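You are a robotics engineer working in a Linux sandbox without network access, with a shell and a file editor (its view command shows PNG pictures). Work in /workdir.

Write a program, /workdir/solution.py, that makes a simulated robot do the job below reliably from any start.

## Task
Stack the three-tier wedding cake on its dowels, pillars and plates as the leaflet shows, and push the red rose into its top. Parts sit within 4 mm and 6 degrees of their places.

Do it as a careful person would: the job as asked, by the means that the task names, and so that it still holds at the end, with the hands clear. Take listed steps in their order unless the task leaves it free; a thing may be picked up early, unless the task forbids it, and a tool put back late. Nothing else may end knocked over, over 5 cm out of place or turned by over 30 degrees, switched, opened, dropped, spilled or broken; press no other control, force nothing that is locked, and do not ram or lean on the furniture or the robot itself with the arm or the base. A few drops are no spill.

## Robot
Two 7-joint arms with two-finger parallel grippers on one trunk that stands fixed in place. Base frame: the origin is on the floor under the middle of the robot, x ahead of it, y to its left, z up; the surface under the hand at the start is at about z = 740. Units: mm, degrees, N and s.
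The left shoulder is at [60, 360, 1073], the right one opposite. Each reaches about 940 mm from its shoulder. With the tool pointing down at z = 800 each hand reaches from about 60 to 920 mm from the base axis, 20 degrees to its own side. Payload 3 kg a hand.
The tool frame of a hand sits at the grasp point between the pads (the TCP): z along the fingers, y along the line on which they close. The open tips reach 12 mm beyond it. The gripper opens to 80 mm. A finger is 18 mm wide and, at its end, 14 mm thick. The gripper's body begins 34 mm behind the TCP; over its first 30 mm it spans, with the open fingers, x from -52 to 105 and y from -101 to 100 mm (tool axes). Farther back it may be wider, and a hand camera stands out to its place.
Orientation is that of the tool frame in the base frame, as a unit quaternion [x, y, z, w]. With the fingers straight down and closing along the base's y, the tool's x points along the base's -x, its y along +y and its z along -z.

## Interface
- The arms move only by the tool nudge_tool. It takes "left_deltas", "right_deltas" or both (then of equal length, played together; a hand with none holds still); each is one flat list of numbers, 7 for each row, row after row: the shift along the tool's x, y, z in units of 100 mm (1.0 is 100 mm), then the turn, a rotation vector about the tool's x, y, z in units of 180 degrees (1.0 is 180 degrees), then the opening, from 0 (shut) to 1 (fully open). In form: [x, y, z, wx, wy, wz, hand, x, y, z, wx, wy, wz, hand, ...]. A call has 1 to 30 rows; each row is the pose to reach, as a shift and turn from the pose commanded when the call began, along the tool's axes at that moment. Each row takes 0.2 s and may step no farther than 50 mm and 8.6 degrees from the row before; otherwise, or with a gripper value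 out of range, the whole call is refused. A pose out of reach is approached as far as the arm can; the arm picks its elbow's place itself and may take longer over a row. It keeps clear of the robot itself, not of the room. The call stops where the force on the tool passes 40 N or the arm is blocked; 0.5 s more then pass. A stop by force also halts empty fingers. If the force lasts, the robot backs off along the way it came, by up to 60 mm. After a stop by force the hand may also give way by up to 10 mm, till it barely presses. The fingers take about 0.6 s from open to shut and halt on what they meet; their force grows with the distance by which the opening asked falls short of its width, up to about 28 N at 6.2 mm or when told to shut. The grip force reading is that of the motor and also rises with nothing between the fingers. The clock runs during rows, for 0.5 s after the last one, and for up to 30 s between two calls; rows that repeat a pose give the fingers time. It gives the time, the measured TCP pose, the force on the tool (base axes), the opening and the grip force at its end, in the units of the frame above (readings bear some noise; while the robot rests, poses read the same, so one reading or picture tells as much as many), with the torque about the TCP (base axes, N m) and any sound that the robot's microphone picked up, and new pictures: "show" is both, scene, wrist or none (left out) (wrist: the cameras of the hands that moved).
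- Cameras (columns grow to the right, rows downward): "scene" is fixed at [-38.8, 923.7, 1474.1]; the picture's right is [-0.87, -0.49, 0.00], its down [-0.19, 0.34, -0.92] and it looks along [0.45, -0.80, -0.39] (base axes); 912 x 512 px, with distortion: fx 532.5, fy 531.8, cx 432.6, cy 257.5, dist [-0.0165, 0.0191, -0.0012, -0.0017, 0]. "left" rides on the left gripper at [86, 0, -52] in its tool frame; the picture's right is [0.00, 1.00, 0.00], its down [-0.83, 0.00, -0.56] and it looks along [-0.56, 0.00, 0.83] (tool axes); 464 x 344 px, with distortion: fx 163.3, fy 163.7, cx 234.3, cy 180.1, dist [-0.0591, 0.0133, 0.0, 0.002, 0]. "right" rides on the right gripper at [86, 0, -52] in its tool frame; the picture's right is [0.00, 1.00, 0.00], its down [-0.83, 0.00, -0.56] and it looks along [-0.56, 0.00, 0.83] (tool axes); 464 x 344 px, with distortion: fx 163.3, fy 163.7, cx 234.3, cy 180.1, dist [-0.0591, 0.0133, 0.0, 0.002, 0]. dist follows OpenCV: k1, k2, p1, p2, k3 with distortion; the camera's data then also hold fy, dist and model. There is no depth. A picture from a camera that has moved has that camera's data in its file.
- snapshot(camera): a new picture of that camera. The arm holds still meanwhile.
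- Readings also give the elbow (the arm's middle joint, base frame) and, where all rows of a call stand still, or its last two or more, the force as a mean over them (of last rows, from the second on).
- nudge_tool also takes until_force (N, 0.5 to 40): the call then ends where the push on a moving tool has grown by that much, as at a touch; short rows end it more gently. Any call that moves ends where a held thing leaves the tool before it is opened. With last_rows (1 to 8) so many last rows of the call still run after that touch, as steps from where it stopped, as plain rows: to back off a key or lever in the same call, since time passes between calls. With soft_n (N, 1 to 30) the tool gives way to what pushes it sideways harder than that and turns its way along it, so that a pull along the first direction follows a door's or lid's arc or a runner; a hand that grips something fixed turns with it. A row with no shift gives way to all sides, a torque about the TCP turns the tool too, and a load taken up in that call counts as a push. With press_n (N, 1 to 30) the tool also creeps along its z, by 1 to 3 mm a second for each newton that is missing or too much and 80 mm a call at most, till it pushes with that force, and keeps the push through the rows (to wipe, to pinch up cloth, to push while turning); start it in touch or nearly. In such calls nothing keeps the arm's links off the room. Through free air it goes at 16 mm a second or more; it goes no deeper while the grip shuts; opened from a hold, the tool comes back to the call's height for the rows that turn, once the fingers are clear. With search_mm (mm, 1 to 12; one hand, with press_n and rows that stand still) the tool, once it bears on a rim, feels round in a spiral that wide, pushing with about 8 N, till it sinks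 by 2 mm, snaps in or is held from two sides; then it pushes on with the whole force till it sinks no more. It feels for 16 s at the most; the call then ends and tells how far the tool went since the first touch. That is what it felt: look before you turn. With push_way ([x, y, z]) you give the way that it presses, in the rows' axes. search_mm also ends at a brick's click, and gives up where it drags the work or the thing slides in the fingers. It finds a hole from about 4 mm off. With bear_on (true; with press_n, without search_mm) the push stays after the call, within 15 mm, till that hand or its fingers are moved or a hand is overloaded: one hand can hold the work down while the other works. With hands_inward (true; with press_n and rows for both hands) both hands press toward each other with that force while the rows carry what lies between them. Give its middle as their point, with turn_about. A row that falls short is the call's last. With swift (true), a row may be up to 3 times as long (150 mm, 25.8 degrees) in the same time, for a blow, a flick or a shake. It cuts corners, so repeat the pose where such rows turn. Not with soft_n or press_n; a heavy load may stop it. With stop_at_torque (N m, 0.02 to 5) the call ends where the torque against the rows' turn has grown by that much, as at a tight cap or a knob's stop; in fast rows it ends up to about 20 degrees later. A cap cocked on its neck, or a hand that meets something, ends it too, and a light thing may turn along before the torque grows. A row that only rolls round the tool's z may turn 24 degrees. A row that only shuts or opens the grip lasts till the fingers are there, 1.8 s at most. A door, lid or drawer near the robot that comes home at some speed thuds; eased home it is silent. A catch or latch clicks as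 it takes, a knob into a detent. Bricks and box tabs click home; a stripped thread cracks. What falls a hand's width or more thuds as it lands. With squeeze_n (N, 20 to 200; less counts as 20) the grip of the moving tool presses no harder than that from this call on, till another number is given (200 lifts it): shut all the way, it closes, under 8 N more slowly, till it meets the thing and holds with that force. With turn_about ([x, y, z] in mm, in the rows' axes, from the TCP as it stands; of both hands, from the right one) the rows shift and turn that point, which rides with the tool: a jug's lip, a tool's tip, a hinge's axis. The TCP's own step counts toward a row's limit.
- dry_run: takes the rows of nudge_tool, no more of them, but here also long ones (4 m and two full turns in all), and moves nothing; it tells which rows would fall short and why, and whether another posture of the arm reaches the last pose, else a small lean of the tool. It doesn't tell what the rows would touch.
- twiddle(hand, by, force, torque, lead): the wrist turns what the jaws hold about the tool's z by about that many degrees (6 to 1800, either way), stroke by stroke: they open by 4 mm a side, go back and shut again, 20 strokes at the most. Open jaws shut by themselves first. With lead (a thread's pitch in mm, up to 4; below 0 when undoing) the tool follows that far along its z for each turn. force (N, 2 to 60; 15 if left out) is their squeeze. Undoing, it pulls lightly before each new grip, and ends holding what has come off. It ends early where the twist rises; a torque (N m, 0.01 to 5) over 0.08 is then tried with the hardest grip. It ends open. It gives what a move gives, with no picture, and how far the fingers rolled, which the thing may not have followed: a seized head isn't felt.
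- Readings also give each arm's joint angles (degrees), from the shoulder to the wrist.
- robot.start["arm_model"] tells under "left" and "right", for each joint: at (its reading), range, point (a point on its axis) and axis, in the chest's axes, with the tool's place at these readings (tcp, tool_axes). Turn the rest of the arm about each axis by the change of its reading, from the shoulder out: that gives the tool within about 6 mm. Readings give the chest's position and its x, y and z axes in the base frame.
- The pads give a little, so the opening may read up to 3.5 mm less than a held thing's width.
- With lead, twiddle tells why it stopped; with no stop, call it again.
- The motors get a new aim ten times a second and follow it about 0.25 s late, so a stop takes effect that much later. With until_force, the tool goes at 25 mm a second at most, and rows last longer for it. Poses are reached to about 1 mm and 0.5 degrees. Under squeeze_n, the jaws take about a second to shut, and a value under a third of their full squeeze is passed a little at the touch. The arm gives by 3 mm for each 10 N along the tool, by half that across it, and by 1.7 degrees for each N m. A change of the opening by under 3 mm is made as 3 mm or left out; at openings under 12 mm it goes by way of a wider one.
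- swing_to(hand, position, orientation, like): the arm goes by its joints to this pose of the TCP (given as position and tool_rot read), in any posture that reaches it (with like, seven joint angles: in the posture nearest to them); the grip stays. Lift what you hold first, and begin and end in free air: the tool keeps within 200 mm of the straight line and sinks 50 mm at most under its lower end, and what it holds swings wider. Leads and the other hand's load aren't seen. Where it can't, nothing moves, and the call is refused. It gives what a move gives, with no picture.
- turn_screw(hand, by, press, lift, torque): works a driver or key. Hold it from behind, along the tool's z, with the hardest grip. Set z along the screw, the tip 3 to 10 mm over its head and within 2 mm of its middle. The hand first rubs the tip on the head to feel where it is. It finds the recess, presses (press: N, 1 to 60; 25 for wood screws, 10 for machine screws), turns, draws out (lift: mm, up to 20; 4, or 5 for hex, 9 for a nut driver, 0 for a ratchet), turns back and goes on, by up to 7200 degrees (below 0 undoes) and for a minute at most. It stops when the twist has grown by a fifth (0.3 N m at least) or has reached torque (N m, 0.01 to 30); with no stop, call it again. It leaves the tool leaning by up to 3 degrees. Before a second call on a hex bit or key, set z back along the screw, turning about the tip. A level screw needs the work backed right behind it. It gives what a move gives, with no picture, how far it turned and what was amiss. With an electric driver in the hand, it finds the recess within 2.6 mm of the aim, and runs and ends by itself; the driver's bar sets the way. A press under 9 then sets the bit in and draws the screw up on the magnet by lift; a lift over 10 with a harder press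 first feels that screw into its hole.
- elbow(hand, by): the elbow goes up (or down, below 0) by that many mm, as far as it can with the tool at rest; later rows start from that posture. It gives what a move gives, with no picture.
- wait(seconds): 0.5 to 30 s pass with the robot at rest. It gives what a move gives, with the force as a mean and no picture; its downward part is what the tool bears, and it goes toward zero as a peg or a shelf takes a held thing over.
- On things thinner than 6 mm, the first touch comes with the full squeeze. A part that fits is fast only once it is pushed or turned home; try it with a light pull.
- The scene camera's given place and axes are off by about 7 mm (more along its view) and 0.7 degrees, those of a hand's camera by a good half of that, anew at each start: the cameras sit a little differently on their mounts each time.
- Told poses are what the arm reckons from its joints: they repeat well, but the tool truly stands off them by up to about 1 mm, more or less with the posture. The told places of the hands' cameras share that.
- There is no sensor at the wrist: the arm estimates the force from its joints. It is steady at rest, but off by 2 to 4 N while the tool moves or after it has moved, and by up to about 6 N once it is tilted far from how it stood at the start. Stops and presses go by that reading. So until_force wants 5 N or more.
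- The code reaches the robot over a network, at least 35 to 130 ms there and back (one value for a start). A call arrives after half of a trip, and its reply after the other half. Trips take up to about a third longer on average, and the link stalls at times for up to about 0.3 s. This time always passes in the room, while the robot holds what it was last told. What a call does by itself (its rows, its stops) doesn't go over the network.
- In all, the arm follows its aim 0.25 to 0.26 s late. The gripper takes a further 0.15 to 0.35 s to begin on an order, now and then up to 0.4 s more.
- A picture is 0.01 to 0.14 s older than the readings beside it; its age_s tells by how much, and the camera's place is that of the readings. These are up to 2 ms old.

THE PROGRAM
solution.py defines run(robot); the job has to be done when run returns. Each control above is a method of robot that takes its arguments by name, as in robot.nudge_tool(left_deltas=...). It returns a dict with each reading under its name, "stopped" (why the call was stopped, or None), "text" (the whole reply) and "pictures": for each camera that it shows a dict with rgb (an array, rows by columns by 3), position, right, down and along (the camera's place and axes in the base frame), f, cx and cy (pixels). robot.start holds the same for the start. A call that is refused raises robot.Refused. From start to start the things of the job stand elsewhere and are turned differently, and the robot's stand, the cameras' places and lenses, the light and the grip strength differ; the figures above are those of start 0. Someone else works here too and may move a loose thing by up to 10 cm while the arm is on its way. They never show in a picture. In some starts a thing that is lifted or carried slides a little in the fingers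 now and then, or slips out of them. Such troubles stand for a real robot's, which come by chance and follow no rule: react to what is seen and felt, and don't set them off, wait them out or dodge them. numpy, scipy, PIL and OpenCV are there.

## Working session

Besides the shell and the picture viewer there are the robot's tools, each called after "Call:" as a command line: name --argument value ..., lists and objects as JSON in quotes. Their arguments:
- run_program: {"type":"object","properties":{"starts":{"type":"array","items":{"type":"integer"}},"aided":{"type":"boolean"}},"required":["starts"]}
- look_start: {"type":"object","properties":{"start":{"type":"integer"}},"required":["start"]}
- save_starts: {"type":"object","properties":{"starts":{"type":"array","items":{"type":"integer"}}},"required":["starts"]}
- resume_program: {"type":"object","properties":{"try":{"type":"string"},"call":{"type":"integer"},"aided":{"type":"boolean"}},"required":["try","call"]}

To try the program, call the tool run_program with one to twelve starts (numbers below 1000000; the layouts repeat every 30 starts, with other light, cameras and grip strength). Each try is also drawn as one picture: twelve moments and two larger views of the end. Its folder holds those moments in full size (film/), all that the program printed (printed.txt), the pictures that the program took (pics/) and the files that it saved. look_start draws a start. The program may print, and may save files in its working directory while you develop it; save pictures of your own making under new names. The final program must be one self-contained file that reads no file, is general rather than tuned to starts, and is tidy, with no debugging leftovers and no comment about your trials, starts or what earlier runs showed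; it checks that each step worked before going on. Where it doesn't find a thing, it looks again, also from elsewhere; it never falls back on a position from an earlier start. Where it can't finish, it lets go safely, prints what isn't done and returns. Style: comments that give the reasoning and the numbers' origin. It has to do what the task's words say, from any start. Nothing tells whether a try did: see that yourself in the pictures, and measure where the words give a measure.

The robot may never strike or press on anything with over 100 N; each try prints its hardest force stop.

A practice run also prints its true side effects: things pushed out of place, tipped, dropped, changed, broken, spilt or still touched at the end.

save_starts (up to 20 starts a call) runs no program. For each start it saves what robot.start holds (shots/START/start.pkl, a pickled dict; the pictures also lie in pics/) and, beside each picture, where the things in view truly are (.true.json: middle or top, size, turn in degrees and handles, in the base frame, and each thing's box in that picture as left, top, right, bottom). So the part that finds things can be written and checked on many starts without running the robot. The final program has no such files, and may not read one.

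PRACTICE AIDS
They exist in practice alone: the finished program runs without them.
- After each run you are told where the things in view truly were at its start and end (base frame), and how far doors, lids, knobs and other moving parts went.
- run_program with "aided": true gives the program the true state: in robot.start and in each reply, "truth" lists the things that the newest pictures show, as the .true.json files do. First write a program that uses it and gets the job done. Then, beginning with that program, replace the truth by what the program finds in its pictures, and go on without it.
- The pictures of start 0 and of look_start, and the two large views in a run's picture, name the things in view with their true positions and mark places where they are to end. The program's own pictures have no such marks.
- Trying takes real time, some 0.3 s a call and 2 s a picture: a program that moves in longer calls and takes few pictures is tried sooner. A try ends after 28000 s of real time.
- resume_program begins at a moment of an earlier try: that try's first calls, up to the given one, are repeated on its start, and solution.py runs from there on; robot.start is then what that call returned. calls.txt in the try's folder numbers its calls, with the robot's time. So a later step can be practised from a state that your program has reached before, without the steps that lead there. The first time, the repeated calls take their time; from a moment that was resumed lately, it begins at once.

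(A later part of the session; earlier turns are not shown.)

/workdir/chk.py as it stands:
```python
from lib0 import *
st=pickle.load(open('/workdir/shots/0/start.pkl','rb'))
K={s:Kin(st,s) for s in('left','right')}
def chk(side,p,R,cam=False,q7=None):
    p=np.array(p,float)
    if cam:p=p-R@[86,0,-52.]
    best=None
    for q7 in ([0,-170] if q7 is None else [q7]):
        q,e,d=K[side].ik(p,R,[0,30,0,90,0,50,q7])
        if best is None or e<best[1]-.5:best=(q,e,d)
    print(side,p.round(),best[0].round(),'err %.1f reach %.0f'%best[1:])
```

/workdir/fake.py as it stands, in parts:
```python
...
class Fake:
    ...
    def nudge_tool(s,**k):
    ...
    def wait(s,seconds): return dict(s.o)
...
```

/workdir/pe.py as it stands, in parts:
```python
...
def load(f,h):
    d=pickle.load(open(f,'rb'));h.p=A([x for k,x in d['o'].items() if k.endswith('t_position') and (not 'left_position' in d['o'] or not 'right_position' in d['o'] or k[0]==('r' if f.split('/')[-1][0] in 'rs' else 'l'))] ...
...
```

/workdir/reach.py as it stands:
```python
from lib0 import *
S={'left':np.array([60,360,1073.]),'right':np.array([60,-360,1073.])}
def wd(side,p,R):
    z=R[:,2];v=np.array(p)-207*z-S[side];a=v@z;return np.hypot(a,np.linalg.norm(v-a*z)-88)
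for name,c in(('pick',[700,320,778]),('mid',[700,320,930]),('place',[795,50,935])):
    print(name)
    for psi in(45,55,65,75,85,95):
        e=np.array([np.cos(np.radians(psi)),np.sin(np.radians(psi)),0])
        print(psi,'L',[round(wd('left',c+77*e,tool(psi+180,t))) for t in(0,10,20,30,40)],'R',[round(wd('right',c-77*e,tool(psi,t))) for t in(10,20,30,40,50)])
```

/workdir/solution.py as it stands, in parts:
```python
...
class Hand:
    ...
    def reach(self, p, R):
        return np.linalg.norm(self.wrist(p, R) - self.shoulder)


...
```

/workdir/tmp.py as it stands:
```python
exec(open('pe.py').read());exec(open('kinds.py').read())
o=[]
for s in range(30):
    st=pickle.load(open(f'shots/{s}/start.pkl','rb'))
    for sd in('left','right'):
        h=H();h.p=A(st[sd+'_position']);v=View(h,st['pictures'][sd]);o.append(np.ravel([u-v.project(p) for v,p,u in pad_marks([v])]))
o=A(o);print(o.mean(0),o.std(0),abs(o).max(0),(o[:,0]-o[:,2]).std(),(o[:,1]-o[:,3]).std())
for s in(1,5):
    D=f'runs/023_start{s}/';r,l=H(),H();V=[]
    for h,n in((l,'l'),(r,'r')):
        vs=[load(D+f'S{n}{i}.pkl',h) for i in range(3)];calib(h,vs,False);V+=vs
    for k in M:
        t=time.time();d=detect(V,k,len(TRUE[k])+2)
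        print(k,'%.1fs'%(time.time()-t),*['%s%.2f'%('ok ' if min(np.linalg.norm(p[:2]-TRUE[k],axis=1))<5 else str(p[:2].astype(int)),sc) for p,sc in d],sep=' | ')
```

View /workdir/v/a.png

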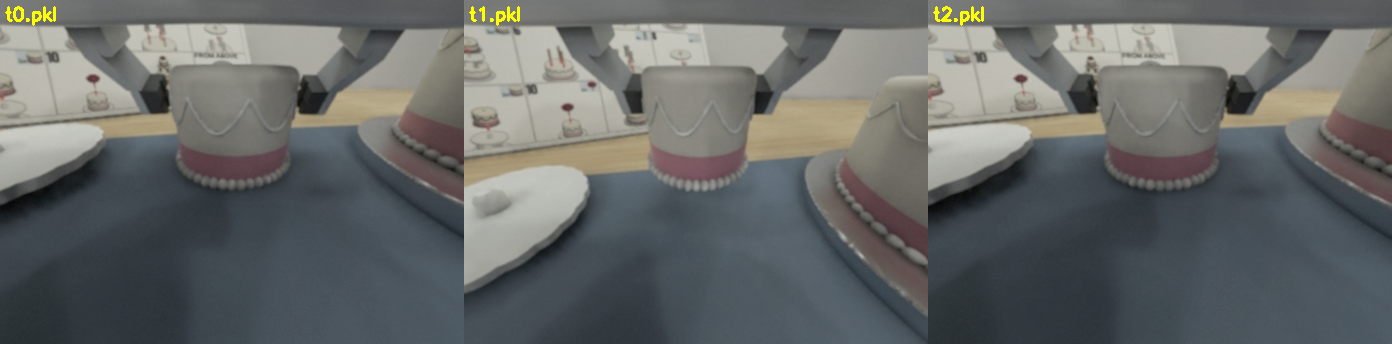

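```bash
cd /workdir; mkdir -p old; mv ex*.py cal0.py chk.py lib0.py meas.py reach.py tmp.py tri.py old/; cat > src/1_motion.py <<'E'
"""Stacks the three-tier wedding cake as the leaflet shows and pushes the rose into its top.

The hand cameras first survey the table and calibrate themselves on the holes in the tiers. Each
part is then looked at from two sides, carried over the stack and felt into its place, and a picture
confirms that it stands there. The middle tier is too wide for a gripper and too soft to be pressed,
so both hands lift it by its board. Units are mm, degrees and N, in the base frame.
"""
from collections import namedtuple
from itertools import permutations

import cv2
import numpy as np
from scipy.ndimage import map_coordinates
from scipy.optimize import least_squares
from scipy.spatial.transform import Rotation

UP = np.array([0.0, 0.0, 1.0])


class Setback(Exception):
    """Something went wrong that a new attempt at the same step may put right."""


class GiveUp(Exception):
    """Going on would only do damage."""


# ------------------------------------------------------------------------------------- geometry

def turn(axis, degrees):
    return Rotation.from_rotvec(np.radians(degrees) * np.asarray(axis, float)).as_matrix()


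def heading(degrees):
    return np.array([np.cos(np.radians(degrees)), np.sin(np.radians(degrees)), 0.0])


def bearing(v):
    return np.degrees(np.arctan2(v[1], v[0]))


def wrap(degrees, period=360.0):
    return (degrees + period / 2) % period - period / 2


def apart(a, b):
    """Distance as seen from above."""
    return np.hypot(a[..., 0] - b[0], a[..., 1] - b[1])


def lifted(p, z):
    return np.array([p[0], p[1], z], float)


def ring(count, radius, yaw):
    return np.array([radius * heading(yaw + 360 * i / count) for i in range(count)])


def tool(yaw, lean, roll=0.0):
    """Fingers pointing down, tipped forward by lean towards yaw. Unrolled, the camera is behind them."""
    return turn(UP, yaw) @ turn([0, -1, 0], lean) @ np.diag([-1.0, 1.0, -1.0]) @ turn(UP, roll)


def angle_between(a, b):
    return np.degrees(Rotation.from_matrix(a.T @ b).magnitude())


def between(a, b, count):
    """Even steps from pose a (left out) to pose b."""
    spin = Rotation.from_matrix(a[1].T @ b[1]).as_rotvec()
    return [(a[0] + s * (b[0] - a[0]), a[1] @ Rotation.from_rotvec(s * spin).as_matrix())
            for s in np.arange(1, count + 1) / count]


def block(*spans):
    """Points on the faces of a box, at most 12 mm apart so that no dowel fits between them."""
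    axes = [np.linspace(a, b, 2 + int(abs(b - a) / 12)) for a, b in spans]
    points = np.stack(np.meshgrid(*axes, indexing="ij"), -1).reshape(-1, 3)
    return points[((points == points.min(0)) | (points == points.max(0))).any(1)]


def clearance(points, posts):
    """Least distance from points to upright cylinders, given as x, y, top and radius."""
    posts = np.reshape(posts, (-1, 4))
    beside = np.hypot(points[:, :1] - posts[:, 0], points[:, 1:2] - posts[:, 1]) - posts[:, 3]
    above = points[:, 2:] - posts[:, 2]
    inside = np.minimum(np.maximum(beside, above), 0)
    return (np.hypot(np.maximum(beside, 0), np.maximum(above, 0)) + inside).min(initial=1000)


# ------------------------------------------------------------------------------------------ arms

# The camera's place on the gripper and the gripper's shape, in tool axes: palm, flange and camera.
LENS = np.array([86.0, 0.0, -52.0])
BODY = np.vstack([block((-20, 20), (-101, 101), (-82, -34)),
                  block((-52, 52), (-52, 52), (-160, -85))[::2],
                  block((-52, 20), (-52, 52), (-85, -46))[::2],
                  block((-10, 12), (-30, 30), (-25, 0)) @ turn([0, -1, 0], 34).T + LENS])
# The farthest that the wrist gets from the shoulder, a little short of the stretched arm.
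REACH = 712.0


class Hand:
    def __init__(self, robot, side):
        self.robot, self.side = robot, side
        self.sign = 1 if side == "left" else -1
        self.shoulder = np.array([60.0, 360.0 * self.sign, 1073.0])
        self.opening = 80.0
        self.mount = np.zeros(6)  # the camera's shift and turn on its mount, in its own axes
        self.load = None  # the part between the fingers
        self.read(robot.start)
        self.aim = self.p, self.R  # the commanded pose, from which rows count

    def read(self, reply):
        self.p = np.array(reply[self.side + "_position"], float)
        self.R = Rotation.from_quat(reply[self.side + "_tool_rot"]).as_matrix()
        self.gap = reply[self.side + "_finger_gap"]
        self.squeeze = reply[self.side + "_grasp_force"]

    def rows(self, poses):
        p0, R0 = self.aim
        rows = [[*R0.T @ (p - p0) / 100, *Rotation.from_matrix(R0.T @ R).as_rotvec() / np.pi, self.opening / 80]
                for p, R in poses]
        return np.ravel(rows).tolist()

    def attempt(self, p, R=None, **options):
        """Moves in a straight line; returns why the arm stopped short, or None."""
        return play({self: [(p, self.aim[1] if R is None else R)]}, **options)

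    def move(self, p, R=None, **options):
        go({self: [(p, self.aim[1] if R is None else R)]}, **options)

    def shift(self, by, **options):
        self.move(self.aim[0] + by, **options)

    def settle(self):
        """In free air, takes out what the arm stands off its aim."""
        p, R = self.aim
        if np.linalg.norm(self.p - p) > 0.5 or angle_between(self.R, R) > 0.3:
            self.aim = self.p, self.R
            self.move(p, R)

    def set_opening(self, mm):
        self.opening = min(mm, 80.0)
        self.attempt(self.aim[0], hold=3)

    def roll(self, degrees):
        """Rows that only roll may be 24 degrees long, and a half turn needs its direction given."""
        p, R = self.aim
        count = int(np.ceil(abs(degrees) / 22.5))
        for part in np.array_split(np.arange(1, count + 1), int(np.ceil(count / 4))):
            if send({self: [(p, R @ turn(UP, degrees * i / count)) for i in part]}):
                raise Setback("the %s wrist does not turn that far" % self.side)

    def natural_yaw(self, p):
        return bearing(p - self.shoulder)

    def wrist(self, p, R):
        """By the arm's model the last joint is 207 mm behind the TCP and the wrist 88 mm off its axis."""
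        z = R[:, 2]
        flange = p - 207 * z
        back = self.shoulder - flange
        back -= (back @ z) * z
        return flange + 88 * back / np.linalg.norm(back)

    def spare_reach(self, p, R):
        return REACH - np.linalg.norm(self.wrist(p, R) - self.shoulder)

    def fingers(self, p, R, gap):
        """Points on the fingers, which bow outward towards the palm."""
        pieces = [block((-9, 9), (s * (gap / 2 + inner), s * (gap / 2 + outer)), z) for s in (-1, 1)
                  for inner, outer, z in ((0, 14, (-8, 12)), (8, 24, (-18, -8)), (14, 36, (-34, -18)))]
        return np.vstack(pieces) @ R.T + p

    def room(self, p, R, posts):
        """Clearance of the gripper's body, the wrist and the forearm, the last two as balls of 65 mm."""
        wrist = self.wrist(p, R)
        across = np.cross(R[:, 2], wrist - p)
        arm = [wrist + d * across / np.linalg.norm(across) for d in (-50, 0, 50)]
        arm += [wrist + s * (self.shoulder + 250 * UP - wrist) for s in (0.1, 0.2, 0.3)]
        return min(clearance(BODY @ R.T + p, posts), clearance(np.array(arm), posts) - 65)

    def room_to_pass(self, p, R, posts):
        """Clearance of all that moves with the hand: body, fingers and the underside of its load."""
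        points = [self.fingers(p, R, max(self.gap, self.opening))]
        if self.load:
            kind = self.load.kind
            points += [p - (kind.length - kind.grip) * UP + ring(12, share * kind.radius, 0) for share in (0.5, 1)]
        return min(self.room(p, R, posts), clearance(np.vstack(points), posts))


def send(paths, **options):
    """One call of nudge_tool; returns why it ended short of its last row, or None."""
    rows = {hand.side + "_deltas": hand.rows(path) for hand, path in paths.items()}
    reply = next(iter(paths)).robot.nudge_tool(**rows, **options)
    stopped = reply["stopped"]
    for hand, path in paths.items():
        hand.read(reply)
        hand.aim = path[-1]
        # A row out of reach ends the call without a stop; contact alone bends the arm by less.
        if np.linalg.norm(hand.p - hand.aim[0]) > 6 or angle_between(hand.R, hand.aim[1]) > 2.5:
            stopped = stopped or "the %s arm fell short" % hand.side
    if stopped:
        for hand in paths:
            hand.aim = hand.p, hand.R
    return stopped


def play(routes, step=45.0, hold=1, **options):
    """Takes one or both hands through their poses in step, in rows of that many mm and 7.5 degrees."""
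    paths = {hand: [hand.aim] for hand in routes}
    for ends in zip(*routes.values()):
        legs = [(path[-1], end) for path, end in zip(paths.values(), ends)]
        count = max(max(np.linalg.norm(b[0] - a[0]) / step, angle_between(a[1], b[1]) / 7.5) for a, b in legs)
        for path, (a, b) in zip(paths.values(), legs):
            if count > 1e-3:
                path += between(a, b, int(np.ceil(count - 1e-3)))
            # The arm follows a row late, so it rests at each pose lest it cut the corner.
            path += [b] * hold
    for first in range(1, len(path), 30):
        stopped = send({hand: path[first:first + 30] for hand, path in paths.items()}, **options)
        if stopped:
            return stopped
    return None


def go(routes, **options):
    stopped = play(routes, **options)
    if stopped:
        raise Setback(stopped)


E
cat > src/2_vision.py <<'E'
# -------------------------------------------------------------------------------------- pictures

# The camera's axes on the gripper, and the outline of a black finger pad as it shows to the camera
# at full opening, both in tool axes.
LENS_AXES = turn([0, -1, 0], 34.21) @ turn(UP, 90)
PAD = np.array([[-9.5, 44.0, -4.6], [-9.5, 48.8, -4.6], [9.5, 48.8, -4.6], [9.5, 48.8, 9.1], [9.5, 44.0, 9.1]])


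class View:
    """A hand camera's picture, freed of distortion and enlarged so that its middle keeps its detail."""

    FOCAL, SIZE = 230.0, (720, 560)

    def __init__(self, hand, shot):
        self.hand = hand
        self.axes = np.array([shot["right"], shot["down"], shot["along"]], float).T
        self.tcp, self.tool = hand.p, self.axes @ LENS_AXES.T
        self.middle = np.array(self.SIZE) / 2
        lens = np.array([[shot["f"], 0, shot["cx"]], [0, shot["fy"], shot["cy"]], [0, 0, 1]])
        ideal = np.array([[self.FOCAL, 0, self.middle[0]], [0, self.FOCAL, self.middle[1]], [0, 0, 1]])
        maps = cv2.initUndistortRectifyMap(lens, np.array(shot["dist"], float), None, ideal, self.SIZE, cv2.CV_32FC1)
        rgb = cv2.remap(shot["rgb"].astype(np.float32), *maps, cv2.INTER_CUBIC, borderValue=[np.nan] * 3)
        rgb = cv2.GaussianBlur(np.maximum(rgb, 0), (0, 0), 0.8)
        self.grey = np.nan_to_num(rgb.mean(2))
        # Steps in the logarithms of the colours depend neither on the light's strength nor on its cast.
        # "wood" sets the dowels off from the blue mat, from white icing and from the paler table.
        r, g, b = np.moveaxis(np.log(rgb + 15), 2, 0).copy()
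        self.layers = {"white": (r + g + 2 * b) / 4, "wood": r - b - 0.5 * g, "warm": r - b, "red": r - g}

    def pose(self, mount=None):
        mount = self.hand.mount if mount is None else mount
        place = self.tcp + self.tool @ LENS + self.axes @ mount[:3]
        return place, self.axes @ Rotation.from_rotvec(np.radians(mount[3:])).as_matrix()

    def project(self, points, mount=None):
        place, axes = self.pose(mount)
        local = (points - place) @ axes
        return local[..., :2] * (self.FOCAL / np.maximum(local[..., 2:], 1)) + self.middle

    def at_height(self, pixels, z):
        place, axes = self.pose()
        rays = np.c_[(pixels - self.middle) / self.FOCAL, np.ones(len(pixels))] @ axes.T
        far = (z - place[2]) / rays[:, 2:]
        return (place + rays * far)[far[:, 0] > 0]

    def sample(self, layer, points):
        pixels = self.project(points).astype(np.float32)
        return np.vstack([cv2.remap(self.layers[layer], some, None, cv2.INTER_LINEAR, borderValue=np.nan)
                          for some in np.array_split(pixels, 1 + len(pixels) // 30000)])

    def dots(self):
        """Middles of the small dark spots in even, bright surroundings: the holes in the icing."""
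        grey = self.grey
        around = cv2.morphologyEx(grey, cv2.MORPH_CLOSE, cv2.getStructuringElement(cv2.MORPH_ELLIPSE, (45, 45)))
        _, labels, boxes, _ = cv2.connectedComponentsWithStats((grey < 0.55 * around).astype(np.uint8))
        found = []
        for label, (x, y, w, h, area) in enumerate(boxes):
            if not (8 < area < 1500 and 6 <= x < self.SIZE[0] - w - 6 and 6 <= y < self.SIZE[1] - h - 6):
                continue
            box = np.s_[y - 6:y + h + 6, x - 6:x + w + 6]
            away = cv2.distanceTransform((labels[box] != label).astype(np.uint8), cv2.DIST_L2, 3)
            icing = grey[box][(away > 3) & (away < 6)]
            if icing.std() < 0.08 * icing.mean() and grey[box].min() < 0.4 * icing.mean():
                # The weights are capped so that a hole's lit wall counts as much as its black depth.
                weight = np.clip(0.9 - grey[box] / np.median(icing), 0, 0.55) * (away <= 3)
                found.append([np.average(axis, weights=weight) for axis in np.mgrid[box][::-1]])
        return np.array(found).reshape(-1, 2)


# All the parts are round and stand upright, so each is known by a few edges: level circles and the
# two flanks of a cylinder. Across an edge the layer rises inward (sign 1) or falls (sign -1).
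# Drops count down from the part's top, and "at" is the offset from its axis.
Edge = namedtuple("Edge", "is_rim layer sign radius drops at weight")


def rim(layer, sign, radius, drop=0.0, at=np.zeros(3), weight=1.0):
    return Edge(True, layer, sign, radius, np.array([drop]), at, weight)


def flanks(layer, sign, radius, drops, at=np.zeros(3), weight=1.0):
    return Edge(False, layer, sign, radius, np.linspace(*drops, 12), at, weight)


def support(view, edges, places, blur=2.0, strong=0.25):
    """How well the picture shows these edges with the part's top at each of the places, up to 1.

    The layer is compared blur mm inside and outside each edge; a step of "strong" counts nearly in
    full. Opposite points must agree, so that the border of something bigger counts for little.
    """
    total = 0.0
    for edge in edges:
        axis = places[:, None] + edge.at - edge.drops[:, None] * UP
        sight = axis - view.pose()[0]
        pixel = np.linalg.norm(sight, axis=2, keepdims=True) / view.FOCAL
        span = np.minimum(np.maximum(blur, 1.7 * pixel), 0.9 * edge.radius)
        if edge.is_rim:
            count = 8 if edge.radius < 20 else 20
            out, radius = ring(2 * count, 1, 0)[:count], edge.radius
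        else:
            out = np.cross(sight, UP)
            far = np.linalg.norm(out, axis=2, keepdims=True)
            out, radius = out / far, edge.radius / np.sqrt(np.maximum(1 - (edge.radius / far) ** 2, 0.3))
        steps = [view.sample(edge.layer, axis + (radius - span) * way) - view.sample(edge.layer, axis + (radius + span) * way)
                 for way in (out, -out)]
        a, b = np.tanh(np.nan_to_num(steps) * edge.sign / strong)
        total = total + edge.weight * ((a + b) / 2 - abs(a - b) / 4).mean(1)
    return total / sum(edge.weight for edge in edges)


def grid(middle, halves, step):
    axes = [step * np.arange(-round(half / step), round(half / step) + 1) for half in halves]
    return np.stack(np.meshgrid(*axes, indexing="ij"), -1).reshape(-1, len(halves)) + middle


def refine(views, edges, near, within=6.0, height=0.0):
    """The best place within so many mm, also up and down by "height", and its support in the last view."""
    best = np.array(near, float)
    for half, step, blur, strong in ((within, 1.0, 2.0, 0.25), (2.0, 0.5, 0.0, 0.6), (0.45, 0.15, 0.0, 0.6)):
        places = grid(best, (half, half, min(half, height)), step)
        best = places[np.argmax(sum(support(view, edges, places, blur, strong) for view in views))]
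    return best, support(views[-1], edges, best[None])[0]


def hole_pattern(view, holes, z):
    """Middle and turn of a tier whose top is at z, if three of its holes show; else None."""
    points = view.at_height(view.dots(), z)
    half = np.pi / holes.count
    for a, b in permutations(points, 2):
        if abs(apart(a, b) - 2 * holes.ring * np.sin(half)) < 6:
            middle = (a + b) / 2 + holes.ring * np.cos(half) * heading(bearing(b - a) + 90)
            yaw = bearing(a - middle)
            if sum(apart(points, middle + at).min() < 6 for at in ring(holes.count, holes.ring, yaw)) >= 3:
                return middle, yaw
    return None


def pad_marks(views, within):
    """Where the two pads show, within so many pixels of where they should. Averaging blurs all else."""
    grey = np.log(20 + np.mean([view.grey for view in views], 0))
    view, marks = views[0], []
    shifts = grid(0, (within, within), within / 50)[:, None]
    for side in (-1, 1):
        corners = view.tcp + PAD * [1, side, 1] @ view.tool.T
        seen, contrast = view.project(corners), 0
        for a, b in zip(seen, seen[1:]):
            out = np.array([a[1] - b[1], b[0] - a[0]]) / np.linalg.norm(b - a)
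            out *= 1.2 * np.sign(out @ (a - seen.mean(0)))
            along = shifts + np.linspace(a, b, 8)[1:-1]
            outside, inside = (map_coordinates(grey, (along + step).T[::-1], order=1) for step in (out, -out))
            contrast += np.sqrt(np.linalg.norm(b - a)) * (outside - inside).mean(0)
        marks.append((view, corners.mean(0), view.project(corners.mean(0)) + shifts[np.argmax(contrast), 0]))
    return marks


def calibrate(hand, views, tiers):
    """Fits the camera's seat on its mount, and the tiers' places, to the pads and holes in the views.

    The told seat is off by some 4 mm and 0.4 degrees, which is more than a dowel's hole forgives.
    The pads tie the camera to the fingers, and the holes, seen from several sides, tie it to the
    table. Returns whether enough holes were seen and all agree.
    """
    def holes(poses):
        return np.vstack([pose[:3] + ring(tier.kind.holes.count, tier.kind.holes.ring, pose[3])
                          for tier, pose in zip(tiers, poses.reshape(-1, 4))])

    def errors(x):
        places = holes(x[6:])
        pixels = [view.project(places[i], x[:6]) - dot for view, i, dot in seen]
        pixels += [view.project(place, x[:6]) - mark for view, place, mark in marks]
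        # Each term is divided by its likely size; a dot's middle is good to 0.3 pixels.
        return np.r_[np.ravel(pixels) / 0.3, x[:3] / 2.5, x[3:6] / 0.4, (x[6:] - guess) / 30]

    guess = np.ravel([[*tier.place, tier.yaw] for tier in tiers])
    x = np.r_[hand.mount, guess]
    dots = [view.dots() for view in views]
    # 26 pixels are 11 mm at the pads. The second round starts from the first one's result.
    for within in (26, 4):
        marks = pad_marks(views, within)
        seen = [(view, i, dot) for view, some in zip(views, dots) for i, pixel in enumerate(view.project(holes(x[6:])))
                for dot in some if np.linalg.norm(dot - pixel) < within]
        fit = least_squares(errors, x, loss="soft_l1")
        x, hand.mount = fit.x, fit.x[:6]
    for tier, pose in zip(tiers, x[6:].reshape(-1, 4)):
        tier.place, tier.yaw = pose[:3], pose[3]
    return len(seen) >= 7 and np.abs(fit.fun[:2 * len(seen) + 4]).mean() < 1.5


E
```

```text
(no output)
```

```bash
cd /workdir; cat > src/3_job.py <<'E'
# ----------------------------------------------------------------------------------------- parts

# The parts' sizes, as measured on them. top: height of its top over the mat as it is laid out;
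# shape: cylinders that enclose it, as drop and radius; grip: how far under its top the TCP goes;
# width: what the fingers close on; edges: how it looks; least: the support that counts as seen.
class Kind(namedtuple("Kind", "name count top length shape grip width edges least holes", defaults=[None] * 5)):
    @property
    def radius(self):
        return max(radius for _, radius in self.shape)


# A tier's holes, what goes into and onto them, and how far a dowel that is home sticks out.
Holes = namedtuple("Holes", "count ring bore dowel pillar plate stick_out")

TABLE, MAT, RACK = 740.0, 10.0, 28.0  # the table's told height; the mat on it; the racks on the mat
BOSS, PLATE = 14.0, 5.0  # a plate's boss and the plate itself, from the pillars up

# The upper part of a long dowel counts for more, since that is what a short one lacks.
LONG_DOWEL = Kind("long dowel", 4, 124, 120, [(0, 6)], 10, 12,
                  [flanks("wood", 1, 6, (3, 38), weight=1.5), flanks("wood", 1, 6, (40, 92))], 0.55)
SHORT_DOWEL = Kind("short dowel", 3, 90, 86, [(0, 4.5)], 9, 9, [flanks("wood", 1, 4.5, (3, 58))], 0.55)
LONG_PILLAR = Kind("long pillar", 4, 60, 60, [(0, 14)], 12, 25.5,
                   [rim("white", -1, 6.9), rim("white", 1, 14), flanks("warm", 1, 11.5, (10, 50))], 0.35)
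SHORT_PILLAR = Kind("short pillar", 3, 45, 45, [(0, 11.5)], 12, 21,
                    [rim("white", -1, 5.4), rim("white", 1, 11.5), flanks("warm", 1, 9.3, (8, 38))], 0.35)
# The fingertips reach 15 mm under the TCP, so they take a boss with the TCP 3 mm above it.
LARGE_PLATE = Kind("large plate", 1, 30, 30, [(BOSS, 82), (0, 7)], -3, 13,
                   [rim("white", 1, 81, BOSS), flanks("white", -1, 6.5, (4, 12), weight=0.3)], 0.35)
SMALL_PLATE = Kind("small plate", 1, 30, 30, [(BOSS, 54), (0, 7)], -3, 13,
                   [rim("white", 1, 53.5, BOSS), flanks("white", -1, 6.5, (4, 12), weight=0.3)], 0.35)
TOP_TIER = Kind("top tier", 1, 54, 54, [(0, 34)], 12, 66, [rim("white", -1, 2.5), rim("white", 1, 32, 2)], 0.35)
ROSE = Kind("rose", 1, 61, 57, [(0, 23)], 14, 44, [rim("red", 1, 21, 10)], 0.25)
BOTTOM_TIER = Kind("bottom tier", 1, 92, 92, [(0, 91), (88, 115)],
                   holes=Holes(4, 52, 6.3, LONG_DOWEL, LONG_PILLAR, LARGE_PLATE, 45))
MIDDLE_TIER = Kind("middle tier", 1, 94, 72, [(0, 65), (68, 76.5)],
                   holes=Holes(3, 34, 4.7, SHORT_DOWEL, SHORT_PILLAR, SMALL_PLATE, 30))
# The order in which they are sought: the plainest first, since what is found keeps the others out.
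LOOSE_KINDS = [LONG_DOWEL, SHORT_DOWEL, LONG_PILLAR, SHORT_PILLAR, LARGE_PLATE, SMALL_PLATE, TOP_TIER, ROSE]


class Part:
    def __init__(self, kind, place, yaw=0.0):
        self.kind, self.place, self.yaw = kind, place, yaw  # place: the middle of its top
        self.loose = True
        self.filled = {}  # of a tier: the kind of part that stands uppermost at each hole

    def posts(self):
        return [(*self.place[:2], self.place[2] - drop, radius) for drop, radius in self.kind.shape]

    def holes(self):
        return ring(self.kind.holes.count, self.kind.holes.ring, self.yaw)

    def edges_at(self, index):
        """Of a tier: what shows at this hole. A pillar is white on white, so only its bore counts."""
        holes, kind, at = self.kind.holes, self.filled.get(index), self.holes()[index]
        if kind is holes.dowel:
            return [flanks("wood", 1, kind.radius, (4 - holes.stick_out, -3), at)]
        if kind is holes.pillar:
            return [kind.edges[0]._replace(at=at + kind.length * UP)]
        return [rim("white", -1, holes.bore, at=at)]


# ------------------------------------------------------------------------------------------- job

HOVER = 18.0  # from this high a held part leaves the camera a view of its hole
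# Where to feel for a hole, along the hand's heading and across it. The chamfers take up 2 mm, and
# the fingers centre a part across, so the error along the heading is the likely one.
FEEL = [(0, 0), (1.8, 0), (-1.8, 0), (0, 1.8), (0, -1.8), (3.6, 0), (-3.6, 0), (2.4, 2.4), (-2.4, -2.4), (2.4, -2.4), (-2.4, 2.4)]
# TCP, yaw, lean and roll from which the left hand sees its half of the table; the right one mirrors
# them. The first sees the near things from the side, and the last turns the camera for calibration.
STATIONS = [((595, 200, 975), -10, 10, 0), ((696, 246, 950), -10, -8, 0), ((741, 0, 960), -28, 8, 0),
            ((778, 198, 955), -25, 25, -90)]
# Yaw and lean of each hand under the middle tier's board: as nearly facing as both arms reach. The
# board sticks on the left's flatter fingers and slides on the right's, so it keeps its place.
FORK = {"left": (-97, 55), "right": (66, 42)}
FORK_GAP = 56.0


class Job:
    def __init__(self, robot):
        self.robot = robot
        self.hands = self.left, self.right = Hand(robot, "left"), Hand(robot, "right")
        self.mat = TABLE + MAT
        self.parts, self.fixtures, self.tiers = [], [], {}
        self.way_back = None  # how to set down what the hands hold

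    # ------------------------------------------------------------------------------ getting about

    def other(self, hand):
        return self.right if hand is self.left else self.left

    def posts(self):
        held = [hand.load for hand in self.hands]
        return np.reshape(self.fixtures + [post for part in self.parts if part not in held for post in part.posts()], (-1, 4))

    def travel(self, hand, p, R):
        """Up, across at the lowest height that clears everything by 20 mm, and down."""
        (p0, R0), posts = hand.aim, self.posts()
        way = [hand.aim] + between(hand.aim, (p, R), 2 + int(apart(p, p0) / 25 + angle_between(R0, R) / 15))
        z = max(p0[2], p[2])
        for q, S in way:
            while hand.room_to_pass(lifted(q, z), S, posts) < 20:
                z += 10
        go({hand: [(lifted(p0, z), R0), (lifted(p, z), R), (p, R)]})

    def park(self, hand):
        """Out to its own side and short of the table's things, with the camera clear of the trunk."""
        spot = np.array([480.0, 380.0 * hand.sign, self.mat + 330])
        if np.linalg.norm(hand.p - spot) > 5:
            self.travel(hand, spot, tool(0, 5))

    def snap(self, hand):
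        return View(hand, self.robot.snapshot(camera=hand.side)["pictures"][hand.side])

    def clear_above(self, hand, p, R):
        posts = self.posts()
        while hand.room_to_pass(p, R, posts) < 20:
            p = p + 10 * UP
        return p

    def look(self, hand, p, R):
        self.travel(hand, self.clear_above(hand, p, R), R)
        return self.snap(hand)

    def watch(self, hand, target, distance, elevation):
        """Brings a hand's camera to where it sees the target from its own side, against the back wall."""
        hand.opening, yaw = 80.0, -45 * hand.sign
        R = tool(yaw, 30)
        self.travel(hand, target - distance * heading(yaw) + distance * np.tan(np.radians(elevation)) * UP - R @ LENS, R)

    # ------------------------------------------------------------------------------------ finding

    def tour(self, hand):
        """Pictures from all the stations, raised where the stack has grown into them."""
        self.park(self.other(hand))
        hand.opening, views = 80.0, []
        for (x, y, z), yaw, lean, roll in STATIONS:
            p, R = np.array([x, y * hand.sign, z], float), tool(yaw * hand.sign, lean, roll * hand.sign)
            if hand.spare_reach(self.clear_above(hand, p, R), R) > 0:
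                views.append(self.look(hand, p, R))
        return views

    def around(self, hand, spot, height=170):
        """Pictures of a spot on the table from up to three sides."""
        self.park(self.other(hand))
        views, yaw = [], hand.natural_yaw(spot)
        for side in (-1, 0, 1):
            p, R = lifted(spot, self.mat + height + 40) + 90 * side * heading(yaw + 90), tool(yaw - 25 * side, 12)
            p = self.clear_above(hand, p, R)
            while hand.spare_reach(p, R) < 0:
                p = self.clear_above(hand, p - 20 * heading(yaw), R)
            views.append(self.look(hand, p, R))
        return views

    def spot_tiers(self, views):
        for kind in (BOTTOM_TIER, MIDDLE_TIER):
            found = [seen for seen in (hole_pattern(view, kind.holes, self.mat + kind.top) for view in views) if seen]
            if found and kind.name not in self.tiers:
                # The sighting nearest to all the others is no chance pattern.
                middles = np.array([middle for middle, _ in found])
                self.tiers[kind.name] = Part(kind, *min(found, key=lambda seen: apart(middles, seen[0]).sum()))
                self.parts.append(self.tiers[kind.name])

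    def missing(self, kind):
        return kind.count - sum(part.kind is kind for part in self.parts)

    def spot(self, kind, views, middle, halves):
        """Adds the missing parts of a kind that at least two of the views show in this area."""
        places = grid(lifted(middle, self.mat + kind.top), (*halves, 0), 3.0).astype(np.float32)
        for part in self.parts:
            places = places[apart(places, part.place) > part.kind.radius + kind.radius - 4]
        fits = np.sort([support(view, kind.edges, places, 2.5) for view in views], 0)[-2:].mean(0)
        while self.missing(kind) and fits.max() > kind.least:
            best = places[np.argmax(fits)]
            fits[apart(places, best) < 2 * kind.radius + 15] = 0
            self.parts.append(Part(kind, best.astype(float)))
            if kind.top > kind.length:
                self.fixtures.append((*best[:2], self.mat + RACK, 28))

    def spot_anywhere(self, kind, views):
        """From the table's front edge to the end of the arms' reach."""
        self.spot(kind, views, np.array([750.0, 0.0]), (200, 480))

    def survey(self):
        self.parts, self.fixtures, self.tiers, views = [], [], {}, []
        for hand in self.hands:
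            own = self.tour(hand)
            self.spot_tiers(own)
            tiers = list(self.tiers.values())
            if not tiers:
                raise Setback("no tier shows from the %s" % hand.side)
            if not calibrate(hand, own, tiers):
                own += self.around(hand, min(tiers, key=lambda tier: apart(tier.place, hand.shoulder)).place)
                if not calibrate(hand, own, tiers):
                    raise Setback("the %s camera's pictures do not agree" % hand.side)
            views += own
        if len(self.tiers) < 2:
            raise Setback("a tier is missing")
        self.mat = np.mean([tier.place[2] - tier.kind.top for tier in self.tiers.values()])
        for kind in LOOSE_KINDS:
            self.spot_anywhere(kind, views)
        # The leaflet stands behind the parts, so all that is beyond the farthest one counts as a wall.
        far = max(part.place[0] + part.kind.radius for part in self.parts)
        self.fixtures.append((far + 15 + 5000, 0, self.mat + 230, 5000))

    def search(self, kind, spots=()):
        """Looks for a missing part around these spots, and then all over the table."""
        for spot in spots:
            if self.missing(kind):
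                hand = min(self.hands, key=lambda hand: apart(spot, hand.shoulder))
                self.spot(kind, self.around(hand, spot, 100 + kind.top), spot, (130, 130))
        for hand in self.hands:
            if self.missing(kind):
                self.spot_anywhere(kind, self.tour(hand))

    def measure_tier(self, tier, view):
        """Takes a tier's place anew from what stands at its holes, as this posture of the arm sees it."""
        edges = [edge for index in range(tier.kind.holes.count) for edge in tier.edges_at(index)]
        place, fit = refine([view], edges, tier.place, height=1.5)
        # Two holes at least are in view, and each gives its share of the support.
        if fit * tier.kind.holes.count < 0.8:
            raise Setback("the %s is not where it was" % tier.kind.name)
        tier.place = place

    # ------------------------------------------------------------------------ picking and placing

    def stance(self, hand, p, lean, gap):
        """The best yaw for working at p, and its merit: room up to 8 mm, reach and an easy posture."""
        posts = self.posts()
        beside = posts[apart(posts, p) > posts[:, 3]]
        options = [(-np.inf, 0.0)]
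        for off in np.arange(-60, 61, 7.5):
            yaw = hand.natural_yaw(p) + off
            R = tool(yaw, lean)
            spare = min(hand.spare_reach(p, R), hand.spare_reach(p + 110 * UP, R))
            if spare > 0:
                room = min(hand.room(p, R, posts), clearance(hand.fingers(p, R, gap), beside))
                options.append((min(room, 8) + 0.15 * min(spare - 20, 0) - 0.06 * abs(off), yaw))
        return max(options)

    def plan(self, kind, seat):
        """Which loose part, hand, lean and yaws bring a part's top to this seat best.

        The lean gives the reach and has to stay, or the part would tip; the yaw may change on the way.
        """
        if self.missing(kind):
            self.search(kind)
        options = []
        for hand in self.hands:
            for lean in (30, 25, 35):
                there, yaw = self.stance(hand, seat - kind.grip * UP, lean, kind.width + 8)
                for part in self.parts:
                    if part.kind is kind and part.loose:
                        here, first = self.stance(hand, part.place - kind.grip * UP, lean, min(kind.width + 14, 80))
                        options.append((min(here, there) + 0.3 * max(here, there) - 0.1 * abs(lean - 30), part, hand, lean, first, yaw))
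        if not options:
            raise Setback("no %s is to be seen standing on the table" % kind.name)
        merit, *choice = max(options, key=lambda option: option[0])
        if merit < -6:
            raise GiveUp("no hand has the reach and the room for a %s" % kind.name)
        return choice

    def inspect(self, hand, part, lean, yaw):
        """Measures a part from the side and then from just above, last thing before it is taken."""
        kind = part.kind
        above = part.place + (55 + 0.5 * kind.radius) * UP
        sides = []
        for side in (hand.sign, -hand.sign):
            p, R = above + 35 * UP + 75 * side * heading(yaw + 90) + 15 * heading(yaw), tool(yaw - 20 * side, lean - 15)
            p = self.clear_above(hand, p, R)
            while hand.spare_reach(p, R) < 0:
                p = self.clear_above(hand, p - 15 * heading(yaw), R)
            sides.append((p, R))
        views = [self.look(hand, *min(sides, key=lambda pose: pose[0][2])), self.look(hand, above, tool(yaw, lean))]
        place, fit = refine(views, kind.edges, part.place, 8.0)
        if fit < 0.8 * kind.least or apart(place, part.place) > 7:
            self.parts.remove(part)
            self.search(kind, [part.place])
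            raise Setback("the %s is no longer where it was" % kind.name)
        part.place = place

    def holds(self, hand):
        return hand.squeeze > 1.5 and hand.gap > 0.5 * hand.load.kind.width

    def pick(self, hand, part, lean, yaw):
        kind = part.kind
        self.park(self.other(hand))
        hand.opening = min(kind.width + 14, 80.0)
        self.inspect(hand, part, lean, yaw)
        grasp = part.place - kind.grip * UP
        hand.move(grasp + (kind.grip + 20) * UP)
        hand.settle()
        if not self.lower(hand, grasp[2]):
            raise Setback("the fingers met something on the way down to the %s" % kind.name)
        hand.load, self.way_back = part, lambda: self.put_back(hand, grasp, tool(yaw, lean))
        if kind is TOP_TIER:
            # Cake dents from 7 N on. It gives by 3 mm for each N, and 3.5 N carry this tier.
            for opening in range(kind.width - 4, kind.width - 14, -3):
                if hand.squeeze < 3.5:
                    hand.set_opening(opening)
        else:
            hand.set_opening(0)
        if not self.holds(hand):
            raise Setback("the fingers closed on nothing")
        hand.shift(30 * UP, step=10)

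    def carry(self, hand, entry, R, hover=HOVER):
        """Brings the load's underside to hover over the entry."""
        kind = hand.load.kind
        self.travel(hand, entry + (kind.length - kind.grip + hover) * UP, R)
        hand.settle()
        if not self.holds(hand):
            raise Setback("the %s slipped out" % kind.name)

    def lower(self, hand, z):
        """Down to z unless something pushes back. The force reading drifts, so one stop is no proof."""
        p, R = lifted(hand.aim[0], z), hand.aim[1]
        for _ in range(2):
            if not hand.attempt(p, R, step=5, until_force=7):
                return True
        return hand.p[2] - z < 2

    def feel_down(self, hand, z):
        """Down to z in steps of 3 mm, as long as the hand follows.

        The arm gives by 0.6 mm for each N, so its lag shows a touch far sooner than the force reading
        does, and one step too many presses with less than dents the cake.
        """
        rest = hand.p[2] - hand.aim[0][2]
        while hand.aim[0][2] > z + 0.1:
            hand.shift(-min(3, hand.aim[0][2] - z) * UP, step=1.5, hold=2)
            if hand.p[2] - hand.aim[0][2] - rest > 1.3:
                return False
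        return True

    def seat(self, hand, entry, seat):
        """Feels the load's underside in at the entry, lowers its top to the seat and lets go."""
        part, R = hand.load, hand.aim[1]
        kind, yaw = part.kind, bearing(R[:, 2])
        touch = entry + (kind.length - kind.grip) * UP
        for along, across in FEEL:
            # The first try starts higher, in case the part has slid down in the fingers.
            hand.move(touch + along * heading(yaw) + across * heading(yaw + 90) + (5 if along or across else 8) * UP, step=10)
            hand.settle()
            if self.feel_down(hand, touch[2] - 4):
                break
            hand.move(lifted(hand.aim[0], touch[2] + 5))
        else:
            raise Setback("the %s does not go in" % kind.name)
        # All these fits are loose, so the last 2 mm are left to the part's own weight.
        if not self.lower(hand, seat[2] - kind.grip + 2) and hand.p[2] > seat[2] - kind.grip + 8:
            raise Setback("the %s jams" % kind.name)
        part.place, part.loose = seat, False
        self.release(hand)

    def release(self, hand):
        kind = hand.load.kind
        hand.load = self.way_back = None
        hand.set_opening(kind.width + 10)
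        hand.shift((kind.grip + 50 + 0.5 * kind.radius) * UP, step=20)

    def put_back(self, hand, grasp, R):
        """Returns the load to where it was taken; if it is lost, looks for it."""
        part, lost_at = hand.load, hand.p
        if self.holds(hand):
            hand.attempt(lifted(hand.p, max(hand.p[2], part.place[2]) + 15), step=10)
            self.travel(hand, grasp + 30 * UP, R)
            self.lower(hand, grasp[2] + 1)
            self.release(hand)
        else:
            self.release(hand)
            self.parts.remove(part)
            self.search(part.kind, [part.place, lost_at])

    def confirm(self, hand, kind, edges, place, least):
        """Checks that a part stands at its seat, from where the hand is and else from the side too."""
        p, R = hand.aim
        for side in (0, 1, -1):
            yaw = bearing(R[:, 2])
            view = self.look(hand, p + 30 * UP + 50 * side * heading(yaw + 90), tool(yaw - 15 * side, 25)) if side else self.snap(hand)
            seen, fit = refine([view], edges, place, 4.0)
            if fit > least and apart(seen, place) < 4:
                return view
        raise GiveUp("the %s is not to be seen at its place" % kind.name)

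    # -------------------------------------------------------------------------------------- steps

    def fit_dowel_or_pillar(self, tier, kind, index):
        holes = tier.kind.holes
        entry, top = (0, holes.stick_out) if kind is holes.dowel else (holes.stick_out, kind.length)
        at = tier.holes()[index]
        part, hand, lean, first, yaw = self.plan(kind, tier.place + at + top * UP)
        self.pick(hand, part, lean, first)
        self.carry(hand, tier.place + at + entry * UP, tool(yaw, lean))
        self.measure_tier(tier, self.snap(hand))
        self.seat(hand, tier.place + at + entry * UP, tier.place + at + top * UP)
        tier.filled[index] = kind
        self.measure_tier(tier, self.confirm(hand, kind, tier.edges_at(index), tier.place, 0.4))

    def fit_all(self, tier, role):
        """The farthest hole first, so that the camera and the palm never pass over what is done."""
        tier = self.tiers[tier.name]
        kind = getattr(tier.kind.holes, role)
        stock = np.mean([part.place for part in self.parts if part.kind is kind] or [tier.place], 0)
        shoulder = min((hand.shoulder for hand in self.hands), key=lambda shoulder: apart(stock, shoulder))
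        for index in np.argsort(-apart(tier.place + tier.holes(), shoulder)):
            self.persist(self.fit_dowel_or_pillar, tier, kind, index)

    def peg_yaw(self, view, holes, tips):
        """The turn of the pegs whose tips hang around this point, and its support."""
        yaws = np.arange(0, 360 / holes.count, 0.5)
        places = grid(tips, (2, 2, 2), 1.0)
        fits = [support(view, [flanks("white", -1, 0.75 * holes.bore, (-8, -3), at) for at in ring(holes.count, holes.ring, yaw)],
                        places, 0.0, 0.6).max() for yaw in yaws]
        return yaws[np.argmax(fits)], max(fits)

    def fit_plate(self, tier):
        """The pegs do not show from above, so the other hand watches while this one turns them in line."""
        tier = self.tiers[tier.name]
        holes, kind = tier.kind.holes, tier.kind.holes.plate
        entry = tier.place + holes.pillar.length * UP
        seat = entry + (PLATE + BOSS) * UP
        part, hand, lean, first, yaw = self.plan(kind, seat)
        self.pick(hand, part, lean, first)
        self.carry(hand, entry, tool(yaw, lean))
        watcher = self.other(hand)
        self.watch(watcher, entry + (HOVER + 5) * UP, 240, 0)
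        for _ in range(5):
            pegs, fit = self.peg_yaw(self.snap(watcher), holes, entry + HOVER * UP)
            # Where pegs hide each other or the wall is not behind them, a small turn shows them better.
            error = wrap(tier.yaw - pegs, 360 / holes.count) if fit > 0.2 else 15
            yaw += error
            hand.move(hand.aim[0], tool(yaw, lean))
            if abs(error) < 1.6:
                break
        else:
            raise Setback("the pegs of the %s cannot be made out" % kind.name)
        self.park(watcher)
        self.seat(hand, entry, seat)
        self.confirm(hand, kind, kind.edges, seat, 0.2)

    def placed(self, kind):
        return next(part for part in self.parts if part.kind is kind)

    def fork_pose(self, hand, middle, depth, aside=0.0):
        """The upturned hand with its tips "depth" under the board's rim, the upper corners at middle's height."""
        yaw, lean = FORK[hand.side]
        R = tool(yaw, lean, 180)
        chord = np.sqrt(MIDDLE_TIER.radius ** 2 - (FORK_GAP / 2) ** 2)
        return middle + (depth - chord) * heading(yaw) + aside * heading(yaw + 90) - R @ [9, 0, 12], R

    def fork(self, middles, depth, rise, step):
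        """Both hands to where the board's rim bears on their fingers, "rise" above these places."""
        go({hand: [self.fork_pose(hand, middle + (rise - depth / np.tan(np.radians(FORK[hand.side][1]))) * UP, depth)]
            for hand, middle in middles.items()}, step=step)

    def fit_middle_tier(self):
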